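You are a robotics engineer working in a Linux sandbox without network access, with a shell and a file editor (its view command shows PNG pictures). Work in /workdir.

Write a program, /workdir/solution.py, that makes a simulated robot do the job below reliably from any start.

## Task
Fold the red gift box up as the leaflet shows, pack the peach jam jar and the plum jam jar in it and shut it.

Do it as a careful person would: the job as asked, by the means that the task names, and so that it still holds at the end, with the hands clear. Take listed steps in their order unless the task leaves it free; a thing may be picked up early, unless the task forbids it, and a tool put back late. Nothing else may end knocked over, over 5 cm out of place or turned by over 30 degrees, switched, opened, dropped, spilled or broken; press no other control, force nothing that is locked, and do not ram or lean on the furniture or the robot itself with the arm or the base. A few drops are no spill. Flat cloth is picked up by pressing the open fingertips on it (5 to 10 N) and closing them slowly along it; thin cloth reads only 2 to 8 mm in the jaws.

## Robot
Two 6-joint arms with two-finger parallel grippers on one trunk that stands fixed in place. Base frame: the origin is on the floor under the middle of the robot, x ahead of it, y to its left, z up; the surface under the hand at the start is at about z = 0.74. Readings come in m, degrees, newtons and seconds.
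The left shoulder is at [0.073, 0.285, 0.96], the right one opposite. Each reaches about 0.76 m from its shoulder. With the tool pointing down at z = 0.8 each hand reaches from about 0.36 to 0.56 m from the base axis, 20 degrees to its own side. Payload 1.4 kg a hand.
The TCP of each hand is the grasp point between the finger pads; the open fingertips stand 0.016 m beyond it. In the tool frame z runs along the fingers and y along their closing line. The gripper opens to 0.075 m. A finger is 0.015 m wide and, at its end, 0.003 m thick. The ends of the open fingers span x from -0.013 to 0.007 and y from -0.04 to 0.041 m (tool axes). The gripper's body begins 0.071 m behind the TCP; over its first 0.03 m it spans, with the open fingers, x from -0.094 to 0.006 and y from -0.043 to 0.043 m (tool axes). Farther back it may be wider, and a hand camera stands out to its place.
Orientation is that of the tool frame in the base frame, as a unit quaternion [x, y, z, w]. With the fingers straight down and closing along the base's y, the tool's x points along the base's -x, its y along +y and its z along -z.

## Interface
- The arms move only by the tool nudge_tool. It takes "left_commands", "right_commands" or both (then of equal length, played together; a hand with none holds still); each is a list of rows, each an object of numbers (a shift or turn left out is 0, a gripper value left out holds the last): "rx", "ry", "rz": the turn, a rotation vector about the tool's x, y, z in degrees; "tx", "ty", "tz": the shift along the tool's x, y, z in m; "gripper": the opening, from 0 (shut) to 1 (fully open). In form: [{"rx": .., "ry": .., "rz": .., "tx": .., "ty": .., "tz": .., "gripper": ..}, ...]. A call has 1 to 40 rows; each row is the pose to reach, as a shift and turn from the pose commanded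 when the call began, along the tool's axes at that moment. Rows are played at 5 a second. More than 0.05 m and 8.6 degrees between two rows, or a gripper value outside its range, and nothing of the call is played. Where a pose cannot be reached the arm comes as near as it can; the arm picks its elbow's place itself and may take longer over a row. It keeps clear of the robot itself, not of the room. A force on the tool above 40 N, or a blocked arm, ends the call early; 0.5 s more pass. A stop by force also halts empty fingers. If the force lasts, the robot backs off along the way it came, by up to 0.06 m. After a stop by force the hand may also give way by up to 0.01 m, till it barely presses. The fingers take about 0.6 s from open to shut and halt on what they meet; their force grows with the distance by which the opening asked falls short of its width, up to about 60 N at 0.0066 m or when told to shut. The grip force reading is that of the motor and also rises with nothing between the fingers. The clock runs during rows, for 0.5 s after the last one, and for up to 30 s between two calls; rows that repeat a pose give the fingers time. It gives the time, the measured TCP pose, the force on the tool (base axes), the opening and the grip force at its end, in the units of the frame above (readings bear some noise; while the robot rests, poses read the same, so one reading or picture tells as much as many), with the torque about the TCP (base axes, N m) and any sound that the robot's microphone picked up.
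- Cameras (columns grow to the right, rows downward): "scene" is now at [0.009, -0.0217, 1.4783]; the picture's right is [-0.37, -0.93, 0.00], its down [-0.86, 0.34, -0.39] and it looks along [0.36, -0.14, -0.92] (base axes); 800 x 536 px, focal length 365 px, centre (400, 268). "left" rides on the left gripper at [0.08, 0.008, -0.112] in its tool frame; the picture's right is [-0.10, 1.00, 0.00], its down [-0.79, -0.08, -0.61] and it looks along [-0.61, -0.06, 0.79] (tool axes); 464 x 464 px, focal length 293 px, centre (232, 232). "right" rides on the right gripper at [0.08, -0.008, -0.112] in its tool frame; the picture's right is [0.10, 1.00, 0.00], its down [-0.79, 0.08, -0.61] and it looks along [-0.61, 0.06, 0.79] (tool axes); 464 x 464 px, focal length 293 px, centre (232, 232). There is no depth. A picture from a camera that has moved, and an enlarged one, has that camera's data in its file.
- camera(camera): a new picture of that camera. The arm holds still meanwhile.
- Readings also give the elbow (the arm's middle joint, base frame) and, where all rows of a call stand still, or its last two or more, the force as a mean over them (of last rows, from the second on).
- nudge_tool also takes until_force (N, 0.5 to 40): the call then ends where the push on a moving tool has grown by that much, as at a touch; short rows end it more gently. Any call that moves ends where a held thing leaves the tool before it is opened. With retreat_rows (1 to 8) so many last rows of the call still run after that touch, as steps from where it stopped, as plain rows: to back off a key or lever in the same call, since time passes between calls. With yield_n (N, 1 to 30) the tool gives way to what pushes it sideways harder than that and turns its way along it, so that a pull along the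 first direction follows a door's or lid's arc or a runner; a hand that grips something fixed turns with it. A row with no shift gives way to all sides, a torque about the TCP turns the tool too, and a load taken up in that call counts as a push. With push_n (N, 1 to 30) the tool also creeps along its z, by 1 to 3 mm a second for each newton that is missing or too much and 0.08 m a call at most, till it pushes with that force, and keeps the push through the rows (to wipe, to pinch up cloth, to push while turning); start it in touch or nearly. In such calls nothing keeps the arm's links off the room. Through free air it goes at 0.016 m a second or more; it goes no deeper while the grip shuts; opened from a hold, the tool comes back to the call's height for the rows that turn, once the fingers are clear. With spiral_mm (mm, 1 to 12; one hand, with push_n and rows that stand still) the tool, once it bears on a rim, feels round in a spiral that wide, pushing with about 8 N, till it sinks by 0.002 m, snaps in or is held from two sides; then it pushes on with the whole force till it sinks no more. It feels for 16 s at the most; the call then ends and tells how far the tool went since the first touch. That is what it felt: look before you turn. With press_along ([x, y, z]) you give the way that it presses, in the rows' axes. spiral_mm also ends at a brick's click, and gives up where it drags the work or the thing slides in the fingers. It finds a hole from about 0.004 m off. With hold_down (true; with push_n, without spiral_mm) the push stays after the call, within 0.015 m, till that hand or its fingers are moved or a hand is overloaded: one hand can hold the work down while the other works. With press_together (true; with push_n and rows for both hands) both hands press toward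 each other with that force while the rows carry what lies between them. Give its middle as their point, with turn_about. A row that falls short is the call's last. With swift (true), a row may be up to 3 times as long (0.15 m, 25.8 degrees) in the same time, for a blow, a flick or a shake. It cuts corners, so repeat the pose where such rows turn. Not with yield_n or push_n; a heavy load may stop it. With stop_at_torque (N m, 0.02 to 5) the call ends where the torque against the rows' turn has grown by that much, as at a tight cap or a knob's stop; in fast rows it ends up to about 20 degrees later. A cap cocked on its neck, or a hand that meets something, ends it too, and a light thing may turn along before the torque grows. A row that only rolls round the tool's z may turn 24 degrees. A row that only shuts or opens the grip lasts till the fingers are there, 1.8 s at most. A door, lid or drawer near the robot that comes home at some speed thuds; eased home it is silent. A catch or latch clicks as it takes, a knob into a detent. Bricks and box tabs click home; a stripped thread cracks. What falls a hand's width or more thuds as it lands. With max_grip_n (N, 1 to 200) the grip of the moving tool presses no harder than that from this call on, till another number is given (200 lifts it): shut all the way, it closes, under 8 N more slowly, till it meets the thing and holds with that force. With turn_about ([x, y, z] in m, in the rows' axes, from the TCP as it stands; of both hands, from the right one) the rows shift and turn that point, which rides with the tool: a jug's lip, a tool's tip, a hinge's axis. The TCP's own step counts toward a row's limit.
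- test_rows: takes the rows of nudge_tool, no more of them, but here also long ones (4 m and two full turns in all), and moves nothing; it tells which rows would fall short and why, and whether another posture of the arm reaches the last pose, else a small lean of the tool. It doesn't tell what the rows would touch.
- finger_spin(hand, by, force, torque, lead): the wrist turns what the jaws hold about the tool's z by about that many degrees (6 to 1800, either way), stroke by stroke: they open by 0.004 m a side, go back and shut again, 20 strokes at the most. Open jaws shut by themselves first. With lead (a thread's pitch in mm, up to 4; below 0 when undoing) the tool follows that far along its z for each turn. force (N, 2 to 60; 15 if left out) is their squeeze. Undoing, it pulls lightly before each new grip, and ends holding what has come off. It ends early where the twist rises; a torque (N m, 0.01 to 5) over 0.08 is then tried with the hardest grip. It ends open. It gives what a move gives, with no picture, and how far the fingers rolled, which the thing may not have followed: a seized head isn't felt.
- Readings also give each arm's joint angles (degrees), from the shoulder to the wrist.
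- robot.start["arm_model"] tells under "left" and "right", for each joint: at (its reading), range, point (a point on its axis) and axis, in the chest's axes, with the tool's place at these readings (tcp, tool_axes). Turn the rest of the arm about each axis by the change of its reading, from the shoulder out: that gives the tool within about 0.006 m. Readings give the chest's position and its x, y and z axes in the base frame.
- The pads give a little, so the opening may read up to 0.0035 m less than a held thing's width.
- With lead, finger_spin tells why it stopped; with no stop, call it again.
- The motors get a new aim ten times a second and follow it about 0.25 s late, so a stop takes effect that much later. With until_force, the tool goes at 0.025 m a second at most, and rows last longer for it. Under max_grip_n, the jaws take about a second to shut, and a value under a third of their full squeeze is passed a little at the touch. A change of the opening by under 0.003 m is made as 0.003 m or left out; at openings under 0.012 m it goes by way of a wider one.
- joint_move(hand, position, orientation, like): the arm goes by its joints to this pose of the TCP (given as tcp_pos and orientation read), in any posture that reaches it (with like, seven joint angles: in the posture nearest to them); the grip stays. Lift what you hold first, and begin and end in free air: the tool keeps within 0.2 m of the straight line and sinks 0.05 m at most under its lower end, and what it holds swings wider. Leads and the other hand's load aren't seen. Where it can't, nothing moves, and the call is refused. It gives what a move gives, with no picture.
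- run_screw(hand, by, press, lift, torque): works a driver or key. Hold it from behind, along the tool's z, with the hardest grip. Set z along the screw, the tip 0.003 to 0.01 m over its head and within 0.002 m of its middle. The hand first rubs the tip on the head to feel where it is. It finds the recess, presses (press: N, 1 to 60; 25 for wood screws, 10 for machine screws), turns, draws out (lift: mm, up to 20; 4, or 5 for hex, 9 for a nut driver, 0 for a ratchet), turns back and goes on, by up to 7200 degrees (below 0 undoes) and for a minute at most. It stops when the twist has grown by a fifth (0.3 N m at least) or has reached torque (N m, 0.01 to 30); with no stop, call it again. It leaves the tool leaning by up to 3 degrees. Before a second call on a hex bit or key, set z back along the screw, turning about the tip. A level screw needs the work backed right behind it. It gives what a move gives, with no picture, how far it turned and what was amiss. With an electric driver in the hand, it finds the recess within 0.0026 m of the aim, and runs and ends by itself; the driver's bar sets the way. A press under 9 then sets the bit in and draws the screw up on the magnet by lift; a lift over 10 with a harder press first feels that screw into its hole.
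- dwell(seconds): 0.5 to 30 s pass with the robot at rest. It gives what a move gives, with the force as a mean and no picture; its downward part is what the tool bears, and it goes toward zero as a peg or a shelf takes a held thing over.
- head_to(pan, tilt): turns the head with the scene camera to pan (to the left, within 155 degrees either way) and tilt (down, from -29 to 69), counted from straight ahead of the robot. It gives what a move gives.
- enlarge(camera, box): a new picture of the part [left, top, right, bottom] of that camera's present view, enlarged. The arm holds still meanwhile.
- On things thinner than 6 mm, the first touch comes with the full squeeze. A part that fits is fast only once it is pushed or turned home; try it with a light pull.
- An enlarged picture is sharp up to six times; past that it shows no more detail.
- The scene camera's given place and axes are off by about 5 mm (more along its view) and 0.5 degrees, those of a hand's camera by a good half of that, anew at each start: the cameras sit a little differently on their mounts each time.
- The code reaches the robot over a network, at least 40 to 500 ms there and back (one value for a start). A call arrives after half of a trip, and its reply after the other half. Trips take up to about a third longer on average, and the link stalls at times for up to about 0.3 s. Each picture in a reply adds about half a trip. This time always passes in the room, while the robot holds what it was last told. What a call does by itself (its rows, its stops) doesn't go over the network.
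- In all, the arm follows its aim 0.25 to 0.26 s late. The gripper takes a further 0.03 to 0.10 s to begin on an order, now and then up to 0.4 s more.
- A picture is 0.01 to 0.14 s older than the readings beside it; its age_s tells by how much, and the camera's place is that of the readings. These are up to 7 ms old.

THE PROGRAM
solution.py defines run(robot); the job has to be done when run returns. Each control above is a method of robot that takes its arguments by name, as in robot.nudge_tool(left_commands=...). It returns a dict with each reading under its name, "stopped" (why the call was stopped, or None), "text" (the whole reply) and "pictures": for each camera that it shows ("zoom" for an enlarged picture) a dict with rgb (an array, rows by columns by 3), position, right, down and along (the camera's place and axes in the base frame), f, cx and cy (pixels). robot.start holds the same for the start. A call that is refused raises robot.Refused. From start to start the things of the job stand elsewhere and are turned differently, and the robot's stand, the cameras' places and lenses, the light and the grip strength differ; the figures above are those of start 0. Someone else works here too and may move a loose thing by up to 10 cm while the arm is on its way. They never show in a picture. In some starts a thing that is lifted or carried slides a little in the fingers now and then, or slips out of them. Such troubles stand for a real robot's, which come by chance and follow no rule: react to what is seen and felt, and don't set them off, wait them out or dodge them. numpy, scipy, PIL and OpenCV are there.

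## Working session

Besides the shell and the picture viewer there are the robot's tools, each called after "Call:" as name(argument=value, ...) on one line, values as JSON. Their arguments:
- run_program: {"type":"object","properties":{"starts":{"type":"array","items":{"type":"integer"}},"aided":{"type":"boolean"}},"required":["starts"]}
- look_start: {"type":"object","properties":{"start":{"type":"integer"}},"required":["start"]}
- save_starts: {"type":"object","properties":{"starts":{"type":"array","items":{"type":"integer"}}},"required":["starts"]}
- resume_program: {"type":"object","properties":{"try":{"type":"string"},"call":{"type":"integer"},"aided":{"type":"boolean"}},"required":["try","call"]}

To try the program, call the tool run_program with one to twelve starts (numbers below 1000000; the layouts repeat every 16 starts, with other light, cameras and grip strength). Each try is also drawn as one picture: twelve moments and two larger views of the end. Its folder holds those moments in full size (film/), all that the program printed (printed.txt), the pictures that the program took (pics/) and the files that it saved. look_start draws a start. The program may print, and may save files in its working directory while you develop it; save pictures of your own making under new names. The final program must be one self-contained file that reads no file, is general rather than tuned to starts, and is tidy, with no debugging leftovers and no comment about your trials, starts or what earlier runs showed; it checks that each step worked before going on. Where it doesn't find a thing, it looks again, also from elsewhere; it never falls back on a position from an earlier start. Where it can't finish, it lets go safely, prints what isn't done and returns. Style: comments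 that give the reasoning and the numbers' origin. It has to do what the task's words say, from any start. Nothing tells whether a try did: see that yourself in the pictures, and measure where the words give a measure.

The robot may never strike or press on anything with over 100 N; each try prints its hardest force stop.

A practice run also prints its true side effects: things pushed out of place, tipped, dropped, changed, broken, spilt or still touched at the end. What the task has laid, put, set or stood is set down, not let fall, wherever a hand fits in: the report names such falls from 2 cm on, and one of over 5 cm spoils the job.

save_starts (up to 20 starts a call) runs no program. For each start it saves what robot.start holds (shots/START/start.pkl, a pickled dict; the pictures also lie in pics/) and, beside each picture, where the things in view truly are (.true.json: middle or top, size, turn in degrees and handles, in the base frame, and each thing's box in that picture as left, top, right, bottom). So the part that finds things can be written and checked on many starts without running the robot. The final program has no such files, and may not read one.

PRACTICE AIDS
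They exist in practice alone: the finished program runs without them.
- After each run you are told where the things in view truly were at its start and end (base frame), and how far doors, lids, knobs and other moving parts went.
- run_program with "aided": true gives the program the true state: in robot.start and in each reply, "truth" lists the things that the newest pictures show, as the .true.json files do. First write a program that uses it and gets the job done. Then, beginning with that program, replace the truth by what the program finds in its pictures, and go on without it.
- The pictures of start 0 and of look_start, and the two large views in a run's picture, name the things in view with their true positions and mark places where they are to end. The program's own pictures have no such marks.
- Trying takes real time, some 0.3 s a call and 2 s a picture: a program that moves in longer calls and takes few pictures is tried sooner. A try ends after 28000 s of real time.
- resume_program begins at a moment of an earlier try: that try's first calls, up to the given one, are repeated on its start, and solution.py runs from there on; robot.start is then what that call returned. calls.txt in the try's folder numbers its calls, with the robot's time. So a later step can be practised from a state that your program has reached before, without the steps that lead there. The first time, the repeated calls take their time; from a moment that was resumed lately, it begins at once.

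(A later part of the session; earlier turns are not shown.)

```bash
cd /workdir; ls runs | tail -15; cat runs/059_start10/log.txt | cut -c1-230
```

```text
058_start4
058_start6
058_start9
059_start0
059_start1
059_start10
059_start11
059_start2
059_start3
059_start4
059_start5
059_start6
059_start7
059_start8
059_start9
survey [ 1.1 -0.1] -0.4 room 736.0 vs 740
== calibrate call 7 t2 cpu1 [474. 114.] 180  | jars {} 
shot l found 160/181 off [ -2.4 -10.9  -8.8] [-0.5 -5.  -1.3] lag [ 0.1 -0.1 -0.5  0.4  0.1  0. ] dp [ -2.3 -12.   -4.9]
shot l found 209/256 off [3.5 0.8 2.7] [ 0.3 -0.6 -0.1] lag [-0.1  0.7 -0.6  0.8 -0.1  0.1] dp [-0.9  3.2  1. ]
shot l found 196/249 off [3.  3.9 0.6] [-0.3 -0.6  0.3] lag [-0.1  0.1 -0.3  0.3  0.1  0.1] dp [2.9 3.7 2.3]
shot l found 139/157 off [-0.1  0.9  1.7] [-0.3 -0.  -0. ] lag [-0.6  0.6 -0.4  0.  -0.4 -0.3] dp [ 1.5  1.3 -0.2]
shot l found 198/259 off [ 3.4 -1.   0.9] [-0.   0.1 -0.3] lag [-0.2 -0.9  0.4  0.1  0.2 -0.1] dp [-0.1  1.2  3.7]
shot l found 208/233 off [-0.6  0.  -0.2] [ 0.2  0.2 -0. ] lag [-0.1 -0.4  0.4 -0.3 -0.3 -0.4] dp [-0.7  0.6  0.3]
shot l found 107/132 off [0.4 1.3 0.1] [-0.3 -0.2  0.1] lag [ 0.2 -0.4  0.2 -0.1  0.3 -0.1] dp [-0.3 -0.1  2.1]
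shot l found 223/254 off [-0.   1.3 -0.1] [ 0.2 -0.3  0.1] lag [ 0.3  0.2 -0.2  0.2  0.2  0. ] dp [-1.1 -0.8 -0.9]
see look 1 0.93 [-0.4 -0.1] -0.0 
shot r found 158/171 off [-0.8  2.9  1.8] [-0.1 -2.3  3.1] lag [-0.   0.8 -2.   1.1  0.3 -0. ] dp [1.6 3.3 3.4]
shot r found 205/241 off [-2.8 -0.1 -1.5] [-0.7 -0.2  0. ] lag [-0.2  0.5 -0.3  0.  -0.3  0.2] dp [ 0.1 -1.3 -5.2]
shot r found 138/187 off [-2.4  3.3 -2. ] [ 0.6 -0.   0.3] lag [-0.  -0.7  0.7 -0.5  0.2  0.3] dp [-3.5  0.2  0.8]
shot r found 164/205 off [ 1.4 -1.1 -0.8] [-0.1  0.  -0.1] lag [ 0.  -0.2 -0.2  0.4 -0.4  0.3] dp [-0.1  0.8  1.8]
shot r found 175/240 off [ 1.5  0.4 -0. ] [0.1 0.6 0.3] lag [ 0.1 -0.4  0.2 -0.2  0.3  0.4] dp [0.7 1.  2. ]
shot r found 120/125 off [-0.7 -0.  -0.5] [-0.4  0.  -0.2] lag [-0.1  0.1 -0.2 -0.1 -0.3 -0. ] dp [ 0.3  1.1 -0.2]
shot r found 50/52 off [ 0.  -2.  -0.8] [-0.  -0.4 -0.1] lag [-0.   0.2  0.2 -0.3  0.2 -0.1] dp [-0.2 -1.  -1.9]
shot r found 45/45 off [ 0.3 -0.2  0.9] [-0.3  0.2  0.4] lag [ 0.3 -0.2 -0.3  0.5  0.1  0.3] dp [-0.7  1.9  2.6]
shot r found 51/52 off [-0.  -0.4  0.2] [-0.4  0.2  0.1] lag [ 0.   0.4 -0.5  0.4 -0.1  0. ] dp [ 0.   0.5 -1.4]
shot r found 208/265 off [-0.7 -0.1 -0.2] [ 0.1  0.3 -0.1] lag [-0.3  0.6 -0.1 -0.2 -0.1  0.1] dp [ 1.2 -1.1 -2.9]
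see look 2 0.93 [-0.5 -0.1] 0.0 {'tuck': -3}
== shift_jar_peach_left call 48 t76 cpu5 [474. 114.] 180 tuck=-3 | jars {} 
FIT shift_jar.carry [0, 0] 
jar seen peach 0.75 vs scene [ 0. -2.] vs truth [ 0.3 -1.7]
jar l t82 tip [ 122.4 -261.5   11.5] err [ 1.2 -0.  -0.5] F [ 0.2 -0.2 -0.2] w52.4/26 |  | box [-1. -0.] 0 0
down l t85 tip [ 145.7 -335.6   11.8] err [ 0.1 -0.3  0.8] F [0.4 0.5 3.4] w52.4/26 |  | box [-1. -0.] 0 0
== shift_jar_plum_right call 57 t89 cpu5 [474. 114.] 180 tuck=-3 | jars {'peach': [3.0, 3.0]} 
FIT shift_jar.carry [0, 0] 
jar seen plum 0.86 vs scene [0. 1.] vs truth [ 3.  -0.2]
jar r t95 tip [ 47.8 483.3  12.4] err [-0.9  0.2  0.4] F [-0.2  0.6 -0.9] w51.8/26 |  | box [-1. -0.] 0 0
down r t99 tip [139.5 565.6  13.3] err [-0.7  0.9  2.3] F [-0.4 -1.5  3.2] w51.8/26 |  | box [-1. -0.] 0 0
== raise_front call 66 t103 cpu6 [474. 114.] 180 tuck=-3 | jars {'peach': [3.0, 3.0]} 
FIT raise_panel.work [[25.0, -56.5], [25.0, 20.0], 'left', [0.0, 0.5, -0.87], 0] 
see confirm 3 0.93 [-0.7 -0.3] -0.0 
brace r t117 tip [26.5 19.   8.3] err [ 1.5 -1.   3.8] F [-0.8  0.2 20.3] w0.0/38 |  | box [-1. -0.] 0 0
FIT raise_panel.work.<lambda> [[-1.0, 0.01, -0.0], 0] 
lifted l t128 tip [ 22.6 -96.1  34.3] err [ -2.4  -5.8 -12.6] F [-0.8 -9.2  0.4] w40.8/5 | front=25 | box [-1. -0.] 0 0
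let go l t131 tip [  26.3 -111.7   30.1] err [ 1.3  1.1 -2.3] F [ 0.5  0.5 -0.2] w40.0/0 | front=7 | box [-1. -0.] 0 0
FIT raise_panel.work.<lambda> [[-1.0, 0.01, -0.0], 0] 
flat l t142 tip [ 23.6 -11.6  27.5] err [-1.4 -5.  11.2] F [ 0.7 -4.2 17.4] w0.0/41 | front=149 LFE=-33 RFE=-33 | box [-1. -0.] 0 0
rest l t146 tip [ 27.2 -74.3  80.6] err [ 2.2 -0.5 -2.6] F [ 0.4 -0.6 -0.1] w0.0/41 | front=81 LFE=-17 RFE=-17 | box [-1. -0.] 0 0
see look 4 0.91 [-0.4 -0.1] 0.0 {'tuck': -3}
== slide call 82 t156 cpu9 [474. 114.] 180 front=81 tuck=-3 LFE=-20 RFE=-19 | jars {'peach': [3.0, 3.0]} 
FIT slide.stroke [0.6, 'front', 45, -100, 'left', -1, 0] 
see confirm 5 0.91 [-0.5 -0.1] 0.0 
pinched l t164 tip [ 45.6 -62.3  46.3] err [0.6 0.8 1.8] F [-0.   0.3  1.1] w2.4/53 | front=90 LFE=-17 RFE=-17 | box [-0. -7.] -1 0
slid l t169 tip [ 44.7 -64.3  46.3] err [-0.3 -1.3  1.8] F [-1.   0.2  2.9] w2.4/53 | front=90 LFE=-17 RFE=-17 | box [-3. -9.] 0 0
see look 6 0.88 [ 1.1 -1.1] -0.0 
== slide call 91 t175 cpu10 [416.  52.] -126 front=82 LFE=-17 RFE=-20 | jars {'peach': [3.0, 3.0]} 
FIT slide.stroke [1, 'front', 45, -100, 'left', 1, 0] 
see confirm 7 0.89 [-0.2 -0.5] -0.2 
pinched l t183 tip [ 45.2 -58.8  48.1] err [0.2 3.7 3.5] F [-0.2 -1.   0.2] w2.4/53 | front=89 LFE=-17 RFE=-17 | box [-1. -2.] 0 0
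slid l t187 tip [ 43.2 -60.4  48.1] err [-1.8  2.2  3.5] F [-2.6 -1.3  0.7] w2.4/53 | front=89 LFE=-17 RFE=-17 | box [-2. -4.] 0 0
see look 8 0.83 [ 1.  -0.8] -0.0 
== calibrate call 100 t194 cpu11 [382.   2.] -90 front=82 LFE=-17 RFE=-18 | jars {'peach': [3.0, 3.0]} 
shot l found 236/287 off [ 1.2 -1.4  0.1] [ 0.1 -0.   0.1] lag [-0.1 -0.2 -0.1 -0.1 -0.5 -0.4] dp [-0.3 -1.7  1.8]
shot l found 208/232 off [-0.3  2.6 -1.1] [-0.2 -0.1  0.1] lag [ 0.3  0.3 -0.1 -0.1  0.5  0.2] dp [-0.  -0.7 -0.5]
shot l found 226/274 off [ 0.8  2.8 -0.6] [-0.4  0.1 -0.4] lag [ 0.1 -0.8  0.9 -0.3 -0.2  0.1] dp [-1.9  1.3  1.6]
shot l found 212/259 off [ 0.6  1.5 -0.5] [-0.1 -0.   0. ] lag [ 0.2 -0.   0.1  0.3  0.4  0.3] dp [-1.3  1.1 -1.5]
see look 9 0.78 [ 0.1 -0.9] -0.0 
shot r found 154/202 off [ 0.7 -1.  -0.2] [ 0.3  0.3 -0.1] lag [-0.1  0.1 -0.4  0.3 -0.5 -0.4] dp [0.9 1.3 0.7]
shot r found 204/226 off [-1.5 -0.2 -0.7] [ 0.2 -0.2  0.3] lag [-0.   0.1  0.3 -0.6  0.2 -0. ] dp [ 0.3 -0.8 -1.8]
shot r found 201/227 off [ 2.8 -4.7 -2.5] [ 0.3 -0.1  0.5] lag [-0.1 -0.4  0.4 -0.2 -0.  -0.2] dp [ 0.1 -1.   1.3]
shot r found 205/254 off [ 1.8 -1.4 -0.5] [ 0.4  0.3 -0.1] lag [-0.1  0.2  0.  -0.   0.  -0. ] dp [ 0.2 -1.2 -1.6]
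see look 10 0.80 [-0.6 -0.8] -0.0 
== turn_front_ear_left call 121 t238 cpu14 [381.   2.] -90 front=84 LFE=-17 RFE=-17 | jars {'peach': [3.0, 3.0]} 
FIT turn_front_ear.work [60, 'left', [60, 90], [0.34, 0.41, -0.85], 40] 
see confirm 11 0.77 [-0.8 -0.7] -0.0 {'front': 3}
brace r t247 tip [60.2 90.7  9.1] err [0.2 0.7 3.1] F [ 0.8 -0.7 14.1] w40.0/0 | front=81 RFE=-17 | box [-1.  1.] 0 0
FIT turn_front_ear.work.<lambda> [-1] 
pinched l t254 tip [-133.7  -69.4   43.4] err [-0.7  0.4  0.4] F [ 1.3 -0.3  1.1] w2.2/53 | front=90 LFE=-17 RFE=-17 | box [-1.  1.] 0 0
rolled l t257 tip [-112.7  -16.    44.2] err [-0.2  1.5  1.2] F [ 0.6  1.2 -0.4] w2.2/53 | front=90 LFE=60 | box [-1.  1.] 0 0
rest l t263 tip [-133.7  -41.1   90.3] err [-1.4  0.  -2.7] F [ 0.5 -0.9 -0.5] w20.0/0 | front=82 LFE=21 RFE=-17 | box [-1.  1.] 0 0
see look 12 0.82 [-0.9 -0.4] -0.1 {'LO': 3, 'LT': -3, 'RO': 3}
== turn_front_ear_left call 135 t270 cpu16 [380.   2.] -90 front=84 LFE=21 LO=3 LT=-3 RFE=-17 RBE=3 RO=3 | jars {'peach': [3.0, 3.0]} 
FIT turn_front_ear.work [170, 'left', [60, 170], [0.09, 0.52, -0.85], 40] 
see confirm 13 0.80 [-0.8 -0.4] -0.1 {'RBE': 3, 'RO': 3, 'front': 3}
brace r t282 tip [ 60.7 169.5   8. ] err [ 0.7 -0.5  2.1] F [ 0.2 -2.  13.1] w40.0/0 | front=81 RFE=-17 | box [-0.  1.] 0 0
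FIT turn_front_ear.work.<lambda> [1] 
pinched l t288 tip [-131.2  -38.9   43.4] err [0.9 1.4 0.4] F [ 1.4  0.1 -1. ] w1.9/53 | front=89 LFE=22 | box [ 2. -0.] 0 1
rolled l t294 tip [-41.6 -44.8  42.2] err [ 4.1  3.8 -0.8] F [3.5 0.7 0.3] w2.2/52 | front=89 LFE=166 RFE=-17 | box [-1.  1.] -1 0
rest l t301 tip [-92.5 -13.3  89.2] err [-3.4 -1.8 -3.8] F [-0.7 -1.   0. ] w20.0/0 | front=82 LFE=88 | box [-1.  1.] -1 0
see look 14 0.83 [-0.9  0.1] 0.5 {'LO': 3, 'LT': -3, 'RO': 3}
== turn_front_ear_right call 149 t310 cpu18 [380.   4.] -91 front=84 LFE=88 LO=3 LT=-3 RFE=-17 RBE=3 RO=3 | jars {'peach': [3.0, 3.0]} 
FIT turn_front_ear.work [60, 'right', [-60, 90], [0.34, -0.41, -0.85], 40] 
see confirm 15 0.81 [-0.5  0.1] 0.5 {'LT': -3, 'RBE': 3}
brace l t320 tip [-58.2  87.7   7.9] err [ 1.8 -2.3  2. ] F [-0.4 -0.2 11.3] w40.0/0 | front=82 LFE=88 | box [0. 1.] -1 0
FIT turn_front_ear.work.<lambda> [-1] 
pinched r t327 tip [132.8 -69.5  42.6] err [-0.2  0.2 -0.4] F [-2.1  0.5  1.1] w2.2/53 | front=88 LFE=88 RFE=-17 | box [0. 1.] -1 0
rolled r t330 tip [112.4 -17.5  43.3] err [-0.1  0.   0.3] F [-0.5 -0.4  0.5] w2.2/53 | front=89 LFE=88 RFE=59 | box [0. 1.] -1 0
rest r t336 tip [134.2 -42.4  91.1] err [ 1.9 -1.3 -1.9] F [-0.3  0.6 -1.8] w20.0/0 | front=82 LFE=88 RFE=21 | box [0. 1.] -1 0
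see look 16 0.84 [-0.7 -0.2] 0.6 {'LO': 3, 'LT': -3, 'RO': 3}
== turn_front_ear_right call 163 t343 cpu19 [381.   3.] -91 front=84 LFE=88 LO=3 LT=-3 RFE=21 RBE=3 RO=3 | jars {'peach': [3.0, 3.0]} 
FIT turn_front_ear.work [170, 'right', [-60, 170], [0.09, -0.52, -0.85], 40] 
see confirm 17 0.83 [-0.6 -0.1] 0.5 {'LT': -3, 'RBE': 3, 'front': 3}
brace l t354 tip [-60.2 169.3   7.2] err [-0.2 -0.7  1.2] F [ 0.5 -1.9 12.3] w40.0/0 | front=82 LFE=88 | box [-0.  1.] -1 0
FIT turn_front_ear.work.<lambda> [1] 
pinched r t360 tip [132.5 -41.1  44.3] err [ 0.4 -0.6  1.3] F [-2.   0.4  0.4] w1.9/52 | front=89 RFE=21 | box [-2. -0.] -1 1
rolled r t366 tip [ 43.  -45.3  42.7] err [-2.6  3.4 -0.3] F [-2.9  2.1  1. ] w2.2/53 | front=88 LFE=88 RFE=165 | box [-0. -0.] -1 0
rest r t373 tip [ 90.9 -12.1  89.3] err [ 1.7 -0.6 -3.7] F [ 0.9 -1.3 -1.1] w20.0/0 | front=82 RFE=88 | box [-0. -0.] -1 0
see look 18 0.85 [ 0.2 -0.4] 0.6 {'LO': 3, 'LT': -3, 'RO': 3}
== raise_back_ear_left call 177 t381 cpu20 [381.   3.] -91 front=84 LFE=88 LO=3 LT=-3 RFE=87 RO=3 | jars {'peach': [3.0, 3.0]} 
FIT raise_panel.work [[-90, 82], [30, 85], 'left', [0.34, 0.41, -0.85], 40] 
see confirm 19 0.84 [ 0.3 -0.4] 0.6 {'RT': -3}
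brace r t392 tip [29.9 84.   9.2] err [-0.1 -1.   3.3] F [-0.8 -0.3 17.2] w40.0/0 | front=82 LFE=88 RFE=88 | box [-0. -0.] -1 0
FIT raise_panel.work.<lambda> [[-1.0, 0.01, -0.0], 0] 
lifted l t404 tip [-113.5   81.7   30.4] err [-2.2 -0.3 -6.9] F [-6.8 -0.1  2. ] w40.5/3 | LBE=28 LFE=88 RFE=88 | box [-0. -0.] -1 0
let go l t406 tip [-131.    80.4   26.1] err [-0.2 -1.6 -2.4] F [-0.2  0.4 -1.3] w40.0/0 | LBE=9 LFE=88 RFE=88 | box [-0. -0.] -1 0
FIT raise_panel.work.<lambda> [[-1.0, 0.01, -0.0], 0] 
flat l t416 tip [-56.2  82.1   8.9] err [-1.7  0.1  1. ] F [-0.6 -1.6  7.1] w0.0/40 | front=82 LBE=172 LFE=88 RFE=88 | box [-0. -0.] -1 0
rest l t420 tip [-103.4   80.4   65.3] err [ 0.5 -1.6 -3.1] F [ 0.4  0.  -0.2] w0.0/41 | LBE=94 LFE=88 RFE=88 | box [-0. -0.] -1 0
see look 20 0.87 [-0.4 -0.2] 0.6 {'LT': -4, 'RT': -3}
== raise_back_ear_right call 193 t428 cpu23 [381.   3.] -91 front=84 LFE=88 LBE=95 LT=-4 RFE=87 RT=-3 | jars {'peach': [3.0, 3.0]} 
FIT raise_panel.work [[90, 82], [-30, 85], 'right', [0.34, -0.41, -0.85], 40] 
see confirm 21 0.84 [-0.2 -0.2] 0.6 {'LT': -4, 'LI': 3}
brace l t439 tip [-28.5  83.5   7.7] err [ 1.5 -1.5  1.8] F [ 1.3 -0.8 15.5] w40.0/0 | front=82 LBE=91 LFE=88 RFE=88 | box [-0.  0.] -1 0
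FIT raise_panel.work.<lambda> [[-1.0, 0.01, 0.0], 0] 
lifted r t451 tip [117.   82.8  28.3] err [ 5.8  0.8 -8.8] F [6.9 1.6 1.5] w40.5/3 | LBE=91 LFE=88 RBE=26 RFE=88 | box [-0.  0.] -1 0
let go r t453 tip [130.   81.   25.5] err [-0.7 -1.  -3.1] F [ 0.3  0.5 -0.7] w40.0/0 | LBE=91 LFE=88 RBE=8 RFE=88 | box [-0.  0.] -1 0
FIT raise_panel.work.<lambda> [[-1.0, 0.01, 0.0], 0] 
flat r t464 tip [55.1 81.1  9.5] err [ 0.7 -0.9  1.5] F [ 0.9 -1.1  7.3] w0.0/41 | front=82 LBE=91 LFE=88 RBE=172 RFE=88 | box [-0.  0.] -1 0
rest r t467 tip [103.4  81.1  64.4] err [-0.5 -0.9 -3.9] F [-0.1  0.1  0.3] w0.0/40 | LBE=91 LFE=88 RBE=95 RFE=88 | box [-0.  0.] -1 0
see look 22 0.88 [ 0.5 -0.5] 0.6 {'LT': -4, 'RT': -3, 'LI': 3}
== raise_walls call 209 t477 cpu24 [382.   3.] -91 front=84 LFE=88 LBE=91 LT=-4 LI=3 RFE=87 RBE=95 RT=-3 | jars {'peach': [3.0, 3.0]} 
FIT raise_back.stage ['right', 0, '.'] 
see confirm 23 0.84 [ 0.9 -0.5] 0.6 {'RI': 3}
pinched r t484 tip [88.2 96.9 35.6] err [-1.2  0.   2.6] F [-0.9 -1.4  0.3] w2.2/53 | front=82 LBE=91 RBE=90 RFE=88 | box [-2. -1.] -1 0
cranked 49 r t487 tip [87.2 59.7 56.5] err [-2.3  1.4  3.8] F [-0.2 -0.2  8.9] w1.9/53 | back=50 front=82 LBE=91 LFE=88 RBE=89 RFE=88 | box [-3.  2.] -1 0
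see look 24 0.90 [ 1.7 -0.4] 0.5 {'lid': 3, 'RT': -3, 'RBE': 6, 'RO': -3}
FIT raise_back.stage ['left', 4, 'right'] 
pinched l t494 tip [-88.6  60.   55.7] err [0.9 0.7 3.1] F [ 0.3 -0.5  0.5] w2.2/53 | back=50 LBE=90 LFE=88 RBE=89 RFE=88 | box [-1. -3.] 0 0
cranked 88 l t504 tip [-87.7  28.5  46.6] err [1.7 2.5 4.1] F [-0.3 -2.5 10.3] w1.9/52 | back=90 front=82 LBE=90 LFE=88 RBE=89 RFE=88 | box [-1.  2.] 0 0
SEE-BAD look 25 0.85 [ 2.1 -1.5] 0.4 {'LO': -5, 'LI': 5, 'RBE': 9}
FIT roll_side.work [30, 40] 
under r t512 tip [224.    9.4 -25. ] err [ 5.1  1.4 -1.3] F [2.7 0.8 0.1] w0.0/40 | back=90 front=82 LBE=90 LFE=88 LO=4 | box [-0. -0.] 1 4
level r t514 tip [224.4   9.2   5.5] err [ 4.7  1.2 -0.8] F [ 0.4 -0.2 -0.2] w0.0/40 | back=90 front=82 LBE=90 LFE=88 RI=2 RO=6 RT=3 | box [0. 0.] 1 0
roll [44, 0, 0] r t517 tip [182.6  10.6  75.8] err [-0.7  2.6  0.8] F [0.7 0.6 0.3] w0.0/40 | back=90 LBE=90 LFE=88 RBE=89 RFE=88 RI=12 RO=32 RT=13 | box [-2. -0.] 1 0
roll [85, 8, 0] r t520 tip [100.    7.1 118.9] err [-1.1 -0.9  1.6] F [1.3 0.5 0.1] w0.0/40 | back=90 LBE=91 LFE=88 RBE=89 RFE=88 RI=6 RO=83 RT=7 | box [-2. -0.] 0 0
roll [90, 50, 0] r t522 tip [82.7  6.8 93.3] err [-8.8 -1.2  5.8] F [ 0.2 -1.   1.8] w70.2/1 | back=90 LBE=91 LFE=88 RBE=90 RFE=90 RI=14 RO=90 RT=36 | box [-3. -1.] 0 0
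roll [90, 90, 10] r t524 tip [72.7  5.6 52.5] err [ 2.4 -2.4 -1.5] F [ 1.1 -0.4  2.4] w56.4/0 | back=90 LBE=91 LFE=88 RBE=90 RFE=90 RI=38 RO=90 RT=70 | box [-3. -1.] 0 0
roll [90, 90, 40] r t525 tip [79.7  6.2 40.6] err [ 6.  -1.8 -1.4] F [-0.5 -1.5  1.3] w43.5/1 | back=90 LBE=91 LFE=88 RBE=90 RFE=90 RI=68 RO=90 RT=75 | box [-3. -1.] 0 0
  TEXT ['stopped in row 6 (right hand): the held thing left the tool; the commanded pose is now the measured one']
roll [90, 90, 82] r t530 tip [92.3 27.5 27.5] err [ 5.5 -4.8 -1. ] F [-1.8 -1.3  3. ] w14.9/3 | back=90 LBE=86 LFE=88 RBE=90 RFE=90 RI=105 RO=90 RT=70 | box [4. 6.] 4 0
clamped r t532 tip [93.9 27.7 27.3] err [ 4.  -6.3 -0.7] F [ 2.2 -3.5  4.9] w8.9/53 | back=90 LBE=86 LFE=88 RBE=90 RFE=90 RI=112 RO=90 RT=68 | box [3. 6.] 4 0
loose r t533 tip [93.9 28.  27.4] err [ 4.  -6.  -0.6] F [ 0.8 -3.2  3.3] w9.5/8 | back=90 LBE=86 LFE=88 RBE=90 RFE=90 RI=112 RO=90 RT=68 | box [3. 7.] 4 0
press 5 r t535 tip [93.  29.8 24.1] err [ 3.1 -4.2  2.1] F [ 0.8 -2.6  6.3] w10.0/4 | back=90 LBE=86 LFE=88 RBE=90 RFE=90 RI=112 RO=90 RT=68 | box [3. 7.] 4 0
press 6 r t536 tip [92.8 30.5 22.5] err [ 2.9 -3.5  6.5] F [ 1.7 -4.5 13. ] w10.0/5 | back=90 LBE=86 LFE=88 RBE=90 RFE=90 RI=108 RO=90 RT=72 | box [3. 7.] 4 0
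press 12 r t538 tip [92.2 30.8 22.4] err [ 2.3 -3.2  8.4] F [ 2.1 -7.2 21.3] w10.0/6 | back=90 LBE=86 LFE=88 RBE=90 RFE=90 RI=105 RO=90 RT=75 | box [3. 7.] 4 0
press 18 r t539 tip [91.4 31.3 22.5] err [ 1.5 -2.7  9.5] F [ 0.7 -9.3 27.3] w10.0/6 | back=90 LBE=86 LFE=88 RBE=90 RFE=90 RI=102 RO=90 RT=78 | box [3. 7.] 4 0
  TEXT ['heard: click, click']
press 24 r t540 tip [92.4 30.1 19. ] err [ 2.5 -3.9  7. ] F [  1.7 -10.6  32.4] w10.0/6 | back=90 LBE=86 LFE=88 RBE=90 RFE=90 RI=100 RO=90 RT=80 | box [3. 7.] 4 0
held r t544 tip [92.6 32.7 22.1] err [ 2.7 -1.3  2.1] F [ 1.  -2.8  3.3] w9.2/53 | back=90 LBE=87 LFE=88 RBE=90 RFE=90 RI=99 RO=90 RT=82 | box [2. 6.] 4 0
see look 26 0.90 [1.8 0.3] 1.1 
== side1 call 246 t551 cpu27 [395.   7.] -89 front=89 back=90 LFE=88 LBE=87 RFE=88 RBE=89 RO=90 RT=81 RI=99 | jars {'peach': [3.0, 3.0]} 
FIT roll_side.work [30, 40] 
under l t559 tip [-220.7    6.5  -25.1] err [-1.8 -1.5 -1.3] F [-5.  -1.5  5.1] w0.0/40 | back=90 front=88 RBE=90 RFE=90 RI=99 RO=90 RT=82 | box [ 1. -1.] -1 5
level l t560 tip [-221.6    7.     5.4] err [-1.9 -1.  -0.9] F [-2.2  0.2  2.4] w0.0/40 | back=90 front=88 LI=2 LO=6 LT=3 RBE=90 RFE=90 RI=99 RO=90 RT=82 | box [0. 0.] -1 1
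roll [44, 0, 0] l t563 tip [-183.9    6.9   72.4] err [-0.6 -1.1 -2.6] F [-1.8  0.3 -0.7] w0.0/40 | back=90 front=88 LI=15 LO=24 LT=20 RBE=90 RFE=90 RI=99 RO=90 RT=82 | box [0. 0.] -1 0
roll [85, 8, 0] l t567 tip [-99.1   4.7 114. ] err [ 2.  -3.3 -3.3] F [-0.3 -0.7 -0.6] w0.0/39 | back=90 LBE=89 LFE=88 LI=6 LO=80 LT=13 RBE=90 RFE=90 RI=99 RO=90 RT=82 | box [1. 0.] -2 0
roll [90, 50, 0] l t569 tip [-84.5   4.1  88.3] err [ 7.  -3.9  0.8] F [-0.9 -0.1  3.4] w69.9/0 | back=90 LBE=90 LFE=90 LI=14 LO=90 LT=39 RBE=90 RFE=90 RI=99 RO=90 RT=82 | box [1. 0.] -2 0
roll [90, 90, 10] l t571 tip [-70.7   2.   51.8] err [-0.4 -6.  -2.2] F [ 0.2 -0.   2.8] w56.4/1 | front=88 LBE=90 LFE=89 LI=19 LO=84 LT=89 RBE=90 RFE=90 RI=99 RO=90 RT=82 | box [1. 0.] -2 0
roll [90, 90, 40] l t573 tip [-77.3   2.6  36. ] err [-3.6 -5.4 -6. ] F [0.8 0.2 1.3] w42.9/1 | back=90 front=88 LBE=89 LFE=89 LI=54 LO=88 LT=89 RBE=90 RFE=90 RI=99 RO=90 RT=82 | box [1. 0.] -2 0
  TEXT ['stopped in row 6 (left hand): the held thing left the tool; the commanded pose is now the measured one']
roll [90, 90, 82] l t577 tip [-85.6  19.2  24.9] err [  1.2 -13.   -3.6] F [ 3.6 -3.1  1. ] w15.1/5 | back=90 front=88 LBE=90 LFE=90 LI=102 LO=90 LT=72 RBE=90 RFE=90 RI=99 RO=90 RT=82 | box [1. 6.] -4 0
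clamped l t579 tip [-88.9  21.2  24.8] err [  1.  -12.8  -3.2] F [-0.8 -6.   5.6] w8.6/53 | back=90 front=87 LBE=90 LFE=90 LI=108 LO=90 LT=72 RBE=90 RFE=90 RI=99 RO=90 RT=82 | box [2. 7.] -4 0
loose l t580 tip [-88.9  21.4  24.8] err [  1.  -12.6  -3.2] F [-0.1 -5.9  6. ] w9.2/8 | back=90 front=88 LBE=90 LFE=90 LI=108 LO=90 LT=72 RBE=90 RFE=90 RI=99 RO=90 RT=82 | box [2. 7.] -4 0
  TEXT ['heard: click, click']
press 5 l t582 tip [-87.7  24.6  19.7] err [ 2.2 -9.4 -2.3] F [ 1.8 -5.4  9.3] w9.7/4 | back=90 LBE=90 LFE=90 LI=100 LO=90 LT=80 RBE=90 RFE=90 RI=99 RO=90 RT=82 | box [2. 7.] -4 0
press 6 l t583 tip [-87.2  24.6  19.1] err [ 2.7 -9.4  3.1] F [ 0.3 -6.3 14.6] w9.7/4 | back=90 LBE=90 LFE=90 LI=99 LO=90 LT=81 RBE=90 RFE=90 RI=99 RO=90 RT=82 | box [2. 7.] -4 0
press 12 l t584 tip [-86.2  24.7  18.5] err [ 3.7 -9.3  4.5] F [-0.6 -7.7 19.8] w9.7/5 | back=90 LBE=90 LFE=90 LI=94 LO=90 LT=86 RBE=90 RFE=90 RI=99 RO=90 RT=82 | box [2. 7.] -4 0
press 18 l t586 tip [-85.3  25.5  18.4] err [ 4.6 -8.5  5.4] F [-1.  -9.1 26.6] w9.7/5 | back=90 LBE=90 LFE=90 LI=89 LO=90 LT=91 RBE=90 RFE=90 RI=99 RO=90 RT=82 | box [2. 7.] -4 0
press 24 l t587 tip [-85.4  24.1  14.4] err [ 4.5 -9.9  2.4] F [-0.  -9.6 31.2] w9.7/5 | back=90 LBE=90 LFE=90 LI=89 LO=90 LT=91 RBE=90 RFE=90 RI=99 RO=90 RT=82 | box [2. 7.] -4 0
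held l t591 tip [-87.6  29.9  21.1] err [ 2.3 -4.1  1.1] F [ 0.2 -2.1  2. ] w8.9/53 | back=90 LBE=90 LFE=90 LI=90 LO=90 LT=90 RBE=90 RFE=90 RI=99 RO=90 RT=82 | box [1. 7.] -4 0
  TEXT ['stopped in row 11 (left hand): the held thing left the tool; the commanded pose is now the measured one']
SEE-BAD look 27 0.04 [  5.2 -73.3] 29.3 
see look 28 0.77 [1.2 0.2] -0.1 
== slide call 274 t606 cpu28 [407. 211.] -89 front=90 back=90 LFE=90 LBE=91 LO=90 LT=81 LI=99 RFE=90 RBE=89 RO=90 RT=84 RI=101 | jars {'peach': [3.0, 3.0]} 
FIT slide.stroke [1, 'front', -45, -100, 'left', 1, 0] 
see confirm 29 0.79 [1.2 0.2] -0.0 {'RT': 3}
pinched l t616 tip [-44.4 -56.2  46.1] err [0.6 0.5 1.2] F [-0.2  0.6  0.2] w2.4/53 | back=90 front=90 LBE=90 LFE=90 LI=99 LO=90 LT=81 RFE=90 RI=98 RT=81 | box [0. 1.] -1 0
slid l t621 tip [-45.1 -57.   46.7] err [-0.1 -0.3  1.7] F [-1.6 -0.9  0.5] w2.4/53 | back=90 front=90 LBE=90 LFE=90 LI=99 LO=90 LT=81 RFE=90 RI=98 RT=81 | box [-0. -1.] 0 0
see look 30 0.69 [ 2.8 -0.2] 0.3 {'RI': 3}
== pack_jar_peach_left call 283 t628 cpu29 [387.   0.] -90 front=90 back=90 LFE=92 LBE=93 LO=89 LT=81 LI=99 RFE=91 RBE=92 RO=89 RT=83 RI=101 | jars {'peach': [3.0, 3.0]} 
FIT pack_jar.carry [26, -30] 
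jar seen peach 0.73 vs scene [ 0. -3.] vs truth [2.8 0.2]
jar l t636 tip [-450.7  -55.8   15. ] err [-0.  -1.9  0. ] F [0.6 0.3 0.3] w52.1/26 | front=90 LBE=90 LFE=90 LI=99 LO=90 LT=81 RFE=90 RI=98 RO=90 RT=81 | box [-0. -3.] 0 0
see confirm 31 0.70 [ 2.7 -0.2] 0.3 {'RI': 3, 'LBE': 4}
above l t644 tip [-34.5  -3.2  97.1] err [-3.5 -3.2 -2.9] F [-0.6 -0.8 -0.1] w52.1/26 | back=90 front=90 LBE=90 LFE=90 LI=99 LO=90 LT=81 RI=98 RT=81 | box [-0. -3.] 0 0
see confirm 32 0.65 [ 2.7 -0.4] 0.3 {'RI': 4, 'LBE': 4, 'LFE': 3}
down l t647 tip [-34.8  -3.8  17. ] err [-3.8 -3.8  0. ] F [-0.6 -0.4  2.1] w52.1/26 | back=90 front=90 LBE=90 LFE=90 LI=99 LO=90 LT=81 RBE=90 RFE=90 RI=98 RO=90 | box [-0. -3.] 0 0
see look 33 0.67 [2.9 0.1] 0.4 {'RI': 3, 'RFE': 3}
== pack_jar_plum_right call 296 t654 cpu30 [386.   3.] -91 front=90 back=90 LFE=92 LBE=94 LO=89 LT=80 LI=99 RFE=92 RBE=91 RO=89 RT=83 RI=101 | jars {} {'peach': -43}
FIT pack_jar.carry [26, -30] 
jar seen plum 0.76 vs scene [ 5. -1.] vs truth [ 4.5 -1.8]
jar r t661 tip [454.1 -48.5  16. ] err [-0.4 -0.8  1. ] F [ 0.1 -0.4  1.4] w52.9/27 | LFE=90 LI=99 LO=90 LT=81 RFE=90 RI=98 RO=90 RT=81 | box [ 0. -3.] 0 0
see confirm 34 0.68 [2.9 0.2] 0.4 {'RI': 3, 'RFE': 3, 'LFE': 4}
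above r t669 tip [34.5 -4.5 97.8] err [ 3.5 -4.5 -2.2] F [ 0.7  0.1 -1.5] w52.4/31 | back=90 front=90 LFE=90 LI=99 LT=81 RFE=90 RI=98 RO=90 RT=81 | box [ 0. -3.] 0 0
see confirm 35 0.61 [3.  0.1] 0.4 {'RI': 3, 'RFE': 3, 'LFE': 5}
down r t672 tip [33.5 -3.1 18.6] err [ 2.5 -3.1  1.6] F [ 0.4 -1.1  4.2] w52.4/31 | back=90 front=90 LFE=90 LI=99 LO=90 LT=81 RFE=90 RI=98 RO=90 RT=81 | box [ 0. -3.] 0 0
see look 36 0.68 [ 2.9 -0. ] 0.5 {'RI': 3, 'RFE': 4, 'LFE': 3}
== shut_lid_right call 309 t679 cpu31 [386.   2.] -91 front=91 back=90 LFE=93 LBE=94 LO=89 LT=80 LI=99 RFE=93 RBE=92 RO=89 RT=83 RI=101 | jars {} {'peach': -43, 'plum': 33}
FIT shut_lid.hold [45, -1] 
see confirm 37 0.66 [ 2.8 -0.1] 0.5 {'RI': 3, 'LFE': 3}
pinched l t687 tip [-65.4  58.2 151.9] err [ 0.6 -0.1  1.9] F [-0.1 -1.6  0.6] w2.4/53 | back=89 front=90 LFE=90 LI=99 LO=90 LT=81 RI=98 RT=81 | box [ 0. -2.] -1 0
FIT shut_lid.first_wing [40, -1] 
wing 30 r t695 tip [123.1  51.2 132.6] err [-0.3 -2.2 -2.4] F [ 0.8  0.2 -0.3] w34.0/0 | back=90 LI=99 LO=90 LT=81 RFE=90 RI=98 RO=90 RT=81 RW=31 | box [-1. -2.] -2 0
wing 60 r t697 tip [107.9  41.5 133.2] err [-1.4 -3.  -2. ] F [ 1.6  0.5 -1. ] w52.4/0 | back=90 LI=99 LO=90 LT=81 RFE=90 RI=98 RO=90 RT=81 RW=62 | box [-1. -3.] -2 0
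wing 90 r t698 tip [ 84.7  39.1 135.2] err [-2.7 -1.  -0.1] F [ 2.   0.3 -0.1] w59.9/0 | back=90 LI=99 LO=90 LT=81 RFE=90 RI=98 RO=90 RT=81 RW=92 | box [-1. -2.] -2 0
wing 114 r t700 tip [ 66.9  41.7 136.8] err [-2.   0.4  1.5] F [ 1.8 -0.4 -1.2] w55.1/0 | back=90 LI=99 LO=90 LT=81 RFE=90 RI=98 RO=90 RT=81 RW=117 | box [-1. -2.] -2 0
wing 138 r t702 tip [ 50.5  40.1 136.9] err [-1.6 -2.5  1.7] F [1.3 0.2 0.4] w34.3/0 | back=90 LI=99 LO=90 LT=81 RFE=90 RI=98 RO=90 RT=81 RW=139 | box [ 0. -2.] -1 0
wing 162 r t703 tip [ 40.6  47.1 134.9] err [ 0.  -3.4 -0.2] F [ 1.3 -2.6 -0.3] w17.8/0 | back=90 LI=99 LO=90 LT=81 RFE=90 RI=98 RO=90 RT=81 RW=162 | box [-1. -2.] -1 0
wing flat r t704 tip [ 40.6  51.8 135.4] err [ 0.6 -2.8  0.3] F [ 1.2 -1.2  0.1] w7.8/53 | back=90 LI=99 LO=90 LT=81 RFE=90 RI=98 RO=90 RT=81 RW=172 | box [-1. -2.] -2 0
FIT shut_lid.second_wing [30, -1] 
wing 29 l t712 tip [-122.9   51.3  132.2] err [ 0.5 -2.1 -2.9] F [-0.   0.5  0.9] w34.3/0 | back=90 LFE=90 LI=99 LO=90 LT=81 LW=39 RI=98 RO=90 RT=81 RW=172 | box [-2.  0.] -2 0
wing 59 l t714 tip [-107.3   41.2  132.5] err [ 1.8 -3.3 -2.7] F [-0.5  1.9 -0.9] w51.8/0 | back=90 LFE=90 LI=99 LO=90 LT=81 LW=66 RI=98 RO=90 RT=81 RW=172 | box [-2.  0.] -2 0
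wing 89 l t716 tip [-84.7  39.8 134.2] err [ 2.4 -0.3 -1.1] F [-0.5  0.8 -0.3] w61.8/0 | back=90 LFE=90 LI=99 LO=90 LT=81 LW=91 RI=98 RO=90 RT=81 RW=172 | box [-2.  0.] -2 0
wing 113 l t718 tip [-67.3  42.7 135.6] err [1.4 1.3 0.3] F [-1.2  0.5  0. ] w55.4/0 | back=90 LFE=90 LI=99 LO=90 LT=81 LW=112 RI=98 RO=90 RT=81 RW=172 | box [-2.  0.] -2 0
wing 137 l t719 tip [-53.4  44.4 135. ] err [-1.2  1.8 -0.2] F [-1.5 -0.5  0.6] w33.5/1 | back=90 LFE=90 LI=99 LO=90 LT=81 LW=135 RI=98 RO=90 RT=81 RW=172 | box [-2.  0.] -2 0
wing 161 l t721 tip [-42.4  50.3 135.5] err [-1.7 -0.2  0.4] F [-0.6 -1.   1.2] w18.6/0 | back=90 LFE=90 LI=99 LO=90 LT=81 LW=160 RI=98 RO=90 RT=81 RW=172 | box [-2. -1.] -2 0
wing flat l t723 tip [-42.2  53.7 135.4] err [-2.2 -0.9  0.3] F [-2.6 -0.8  0.9] w7.6/49 | back=90 LFE=90 LI=99 LO=90 LT=81 LW=172 RI=98 RO=90 RT=81 RW=172 | box [-1. -2.] -2 0
lowered r t726 tip [ 40.4   4.6 113.2] err [ 0.4 -2.5  1.1] F [2.4 1.1 1.8] w8.1/53 | LFE=90 LI=99 LO=90 LT=81 LW=172 lid=45 RFE=90 RI=98 RO=90 RT=81 RW=172 | box [-0. -1.] -1 0
wing free l t728 tip [-114.9    6.4  110. ] err [ 0.1 -0.7 -2. ] F [ 0.7  0.7 -0.5] w20.5/0 | LFE=90 LI=99 LO=90 LT=81 LW=100 lid=45 RFE=90 RI=98 RO=90 RT=81 RW=172 | box [-1.  0.] -2 0
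FIT shut_lid.tuck [15, 1] 
tuck 41 l t740 tip [-43.8 -44.2 154.9] err [-1.8 -4.4 -2. ] F [ 0.3 -0.5  4.7] w42.1/0 | back=91 front=90 LFE=90 LT=81 LW=100 lid=46 RFE=90 RI=98 RO=90 RT=81 RW=172 tuck=43 | box [-3.  1.] -2 0
tuck 83 l t742 tip [-45.1 -29.1 129. ] err [-3.1 -4.1 -3.6] F [ 1.4 -0.7  2.3] w58.1/1 | back=91 front=90 LFE=90 LT=81 LW=100 lid=45 RFE=90 RI=98 RO=90 RT=81 RW=172 tuck=83 | box [-2.  1.] -2 1
tuck 118 l t743 tip [-46.  -10.  115.9] err [-4.  -2.1 -2. ] F [-1.  -4.5  0.9] w58.6/2 | LFE=90 LI=99 LO=90 LT=81 LW=100 lid=45 RFE=90 RI=98 RO=90 RT=81 RW=172 tuck=112 | box [-2.  1.] -4 0
tuck stop l t745 tip [-47.2  -8.4 116. ] err [-5.2 -0.6 -1.9] F [-0.4 -5.4  0.9] w56.2/3 | LFE=90 LI=99 LO=90 LT=81 LW=100 lid=44 RFE=90 RI=98 RO=90 RT=81 RW=172 tuck=115 | box [-1.  0.] -6 0
forked l t747 tip [-44.3  -9.9 117.8] err [-2.3  5.5  1.4] F [0.6 1.5 2.6] w44.3/3 | LFE=90 LI=99 LO=90 LT=81 LW=100 lid=44 RFE=90 RI=98 RO=90 RT=81 RW=172 tuck=114 | box [-1.  3.] -8 0
  TEXT ['stopped in row 9 (left hand): the held thing left the tool; the commanded pose is now the measured one']
wing free r t751 tip [114.4   6.4 110.7] err [-0.6 -0.7 -1.3] F [-0.1 -0.9  0.3] w19.7/0 | LFE=90 LI=99 LO=90 LT=81 LW=99 lid=45 RFE=90 RI=98 RO=90 RT=81 RW=103 tuck=111 | box [1. 4.] -8 0
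tuck in l t752 tip [-44.4 -21.8  94.7] err [-2.4  4.5  3. ] F [-0.8 -0.7  3. ] w44.0/2 | front=90 LFE=90 LI=99 LO=90 LT=81 LW=99 lid=62 RI=98 RO=90 RT=81 RW=103 tuck=110 | box [1. 4.] -8 0
pressed l t756 tip [-42.6 -53.   60. ] err [-0.6 -1.8 -2.8] F [-0.8 -1.7 11. ] w65.9/2 | front=89 LFE=90 LI=99 LO=90 LT=81 LW=99 lid=91 RI=98 RO=90 RT=81 RW=103 tuck=88 | box [-0.  0.] -6 0
pressed l t758 tip [-42.8 -52.7  60. ] err [-0.8 -1.5 -2.8] F [-0.4 -0.4  9.8] w65.9/1 | front=89 LFE=90 LI=99 LO=90 LT=81 LW=99 lid=91 RI=98 RO=90 RT=81 RW=103 tuck=88 | box [-0.  0.] -6 0
left l t760 tip [-43.9 -51.4  91.2] err [-1.9 -0.2 -1.6] F [-0.9 -1.3 -1.3] w65.6/0 | front=89 LFE=90 LI=99 LT=81 LW=99 lid=91 RFE=90 RI=98 RO=90 RT=81 RW=103 tuck=88 | box [-0.  0.] -6 0
see look 38 0.81 [ 2.3 -0.3] 0.6 {'RI': 3, 'RFE': 7, 'LFE': 4}
== done call 352 t769 cpu35 [389.   2.] -96 front=89 back=91 lid=92 tuck=85 LFE=94 LBE=95 LO=89 LT=78 LI=98 LW=68 RFE=96 RBE=94 RO=89 RT=82 RI=101 RW=72 | jars {} {'peach': -43, 'plum': 33}
```

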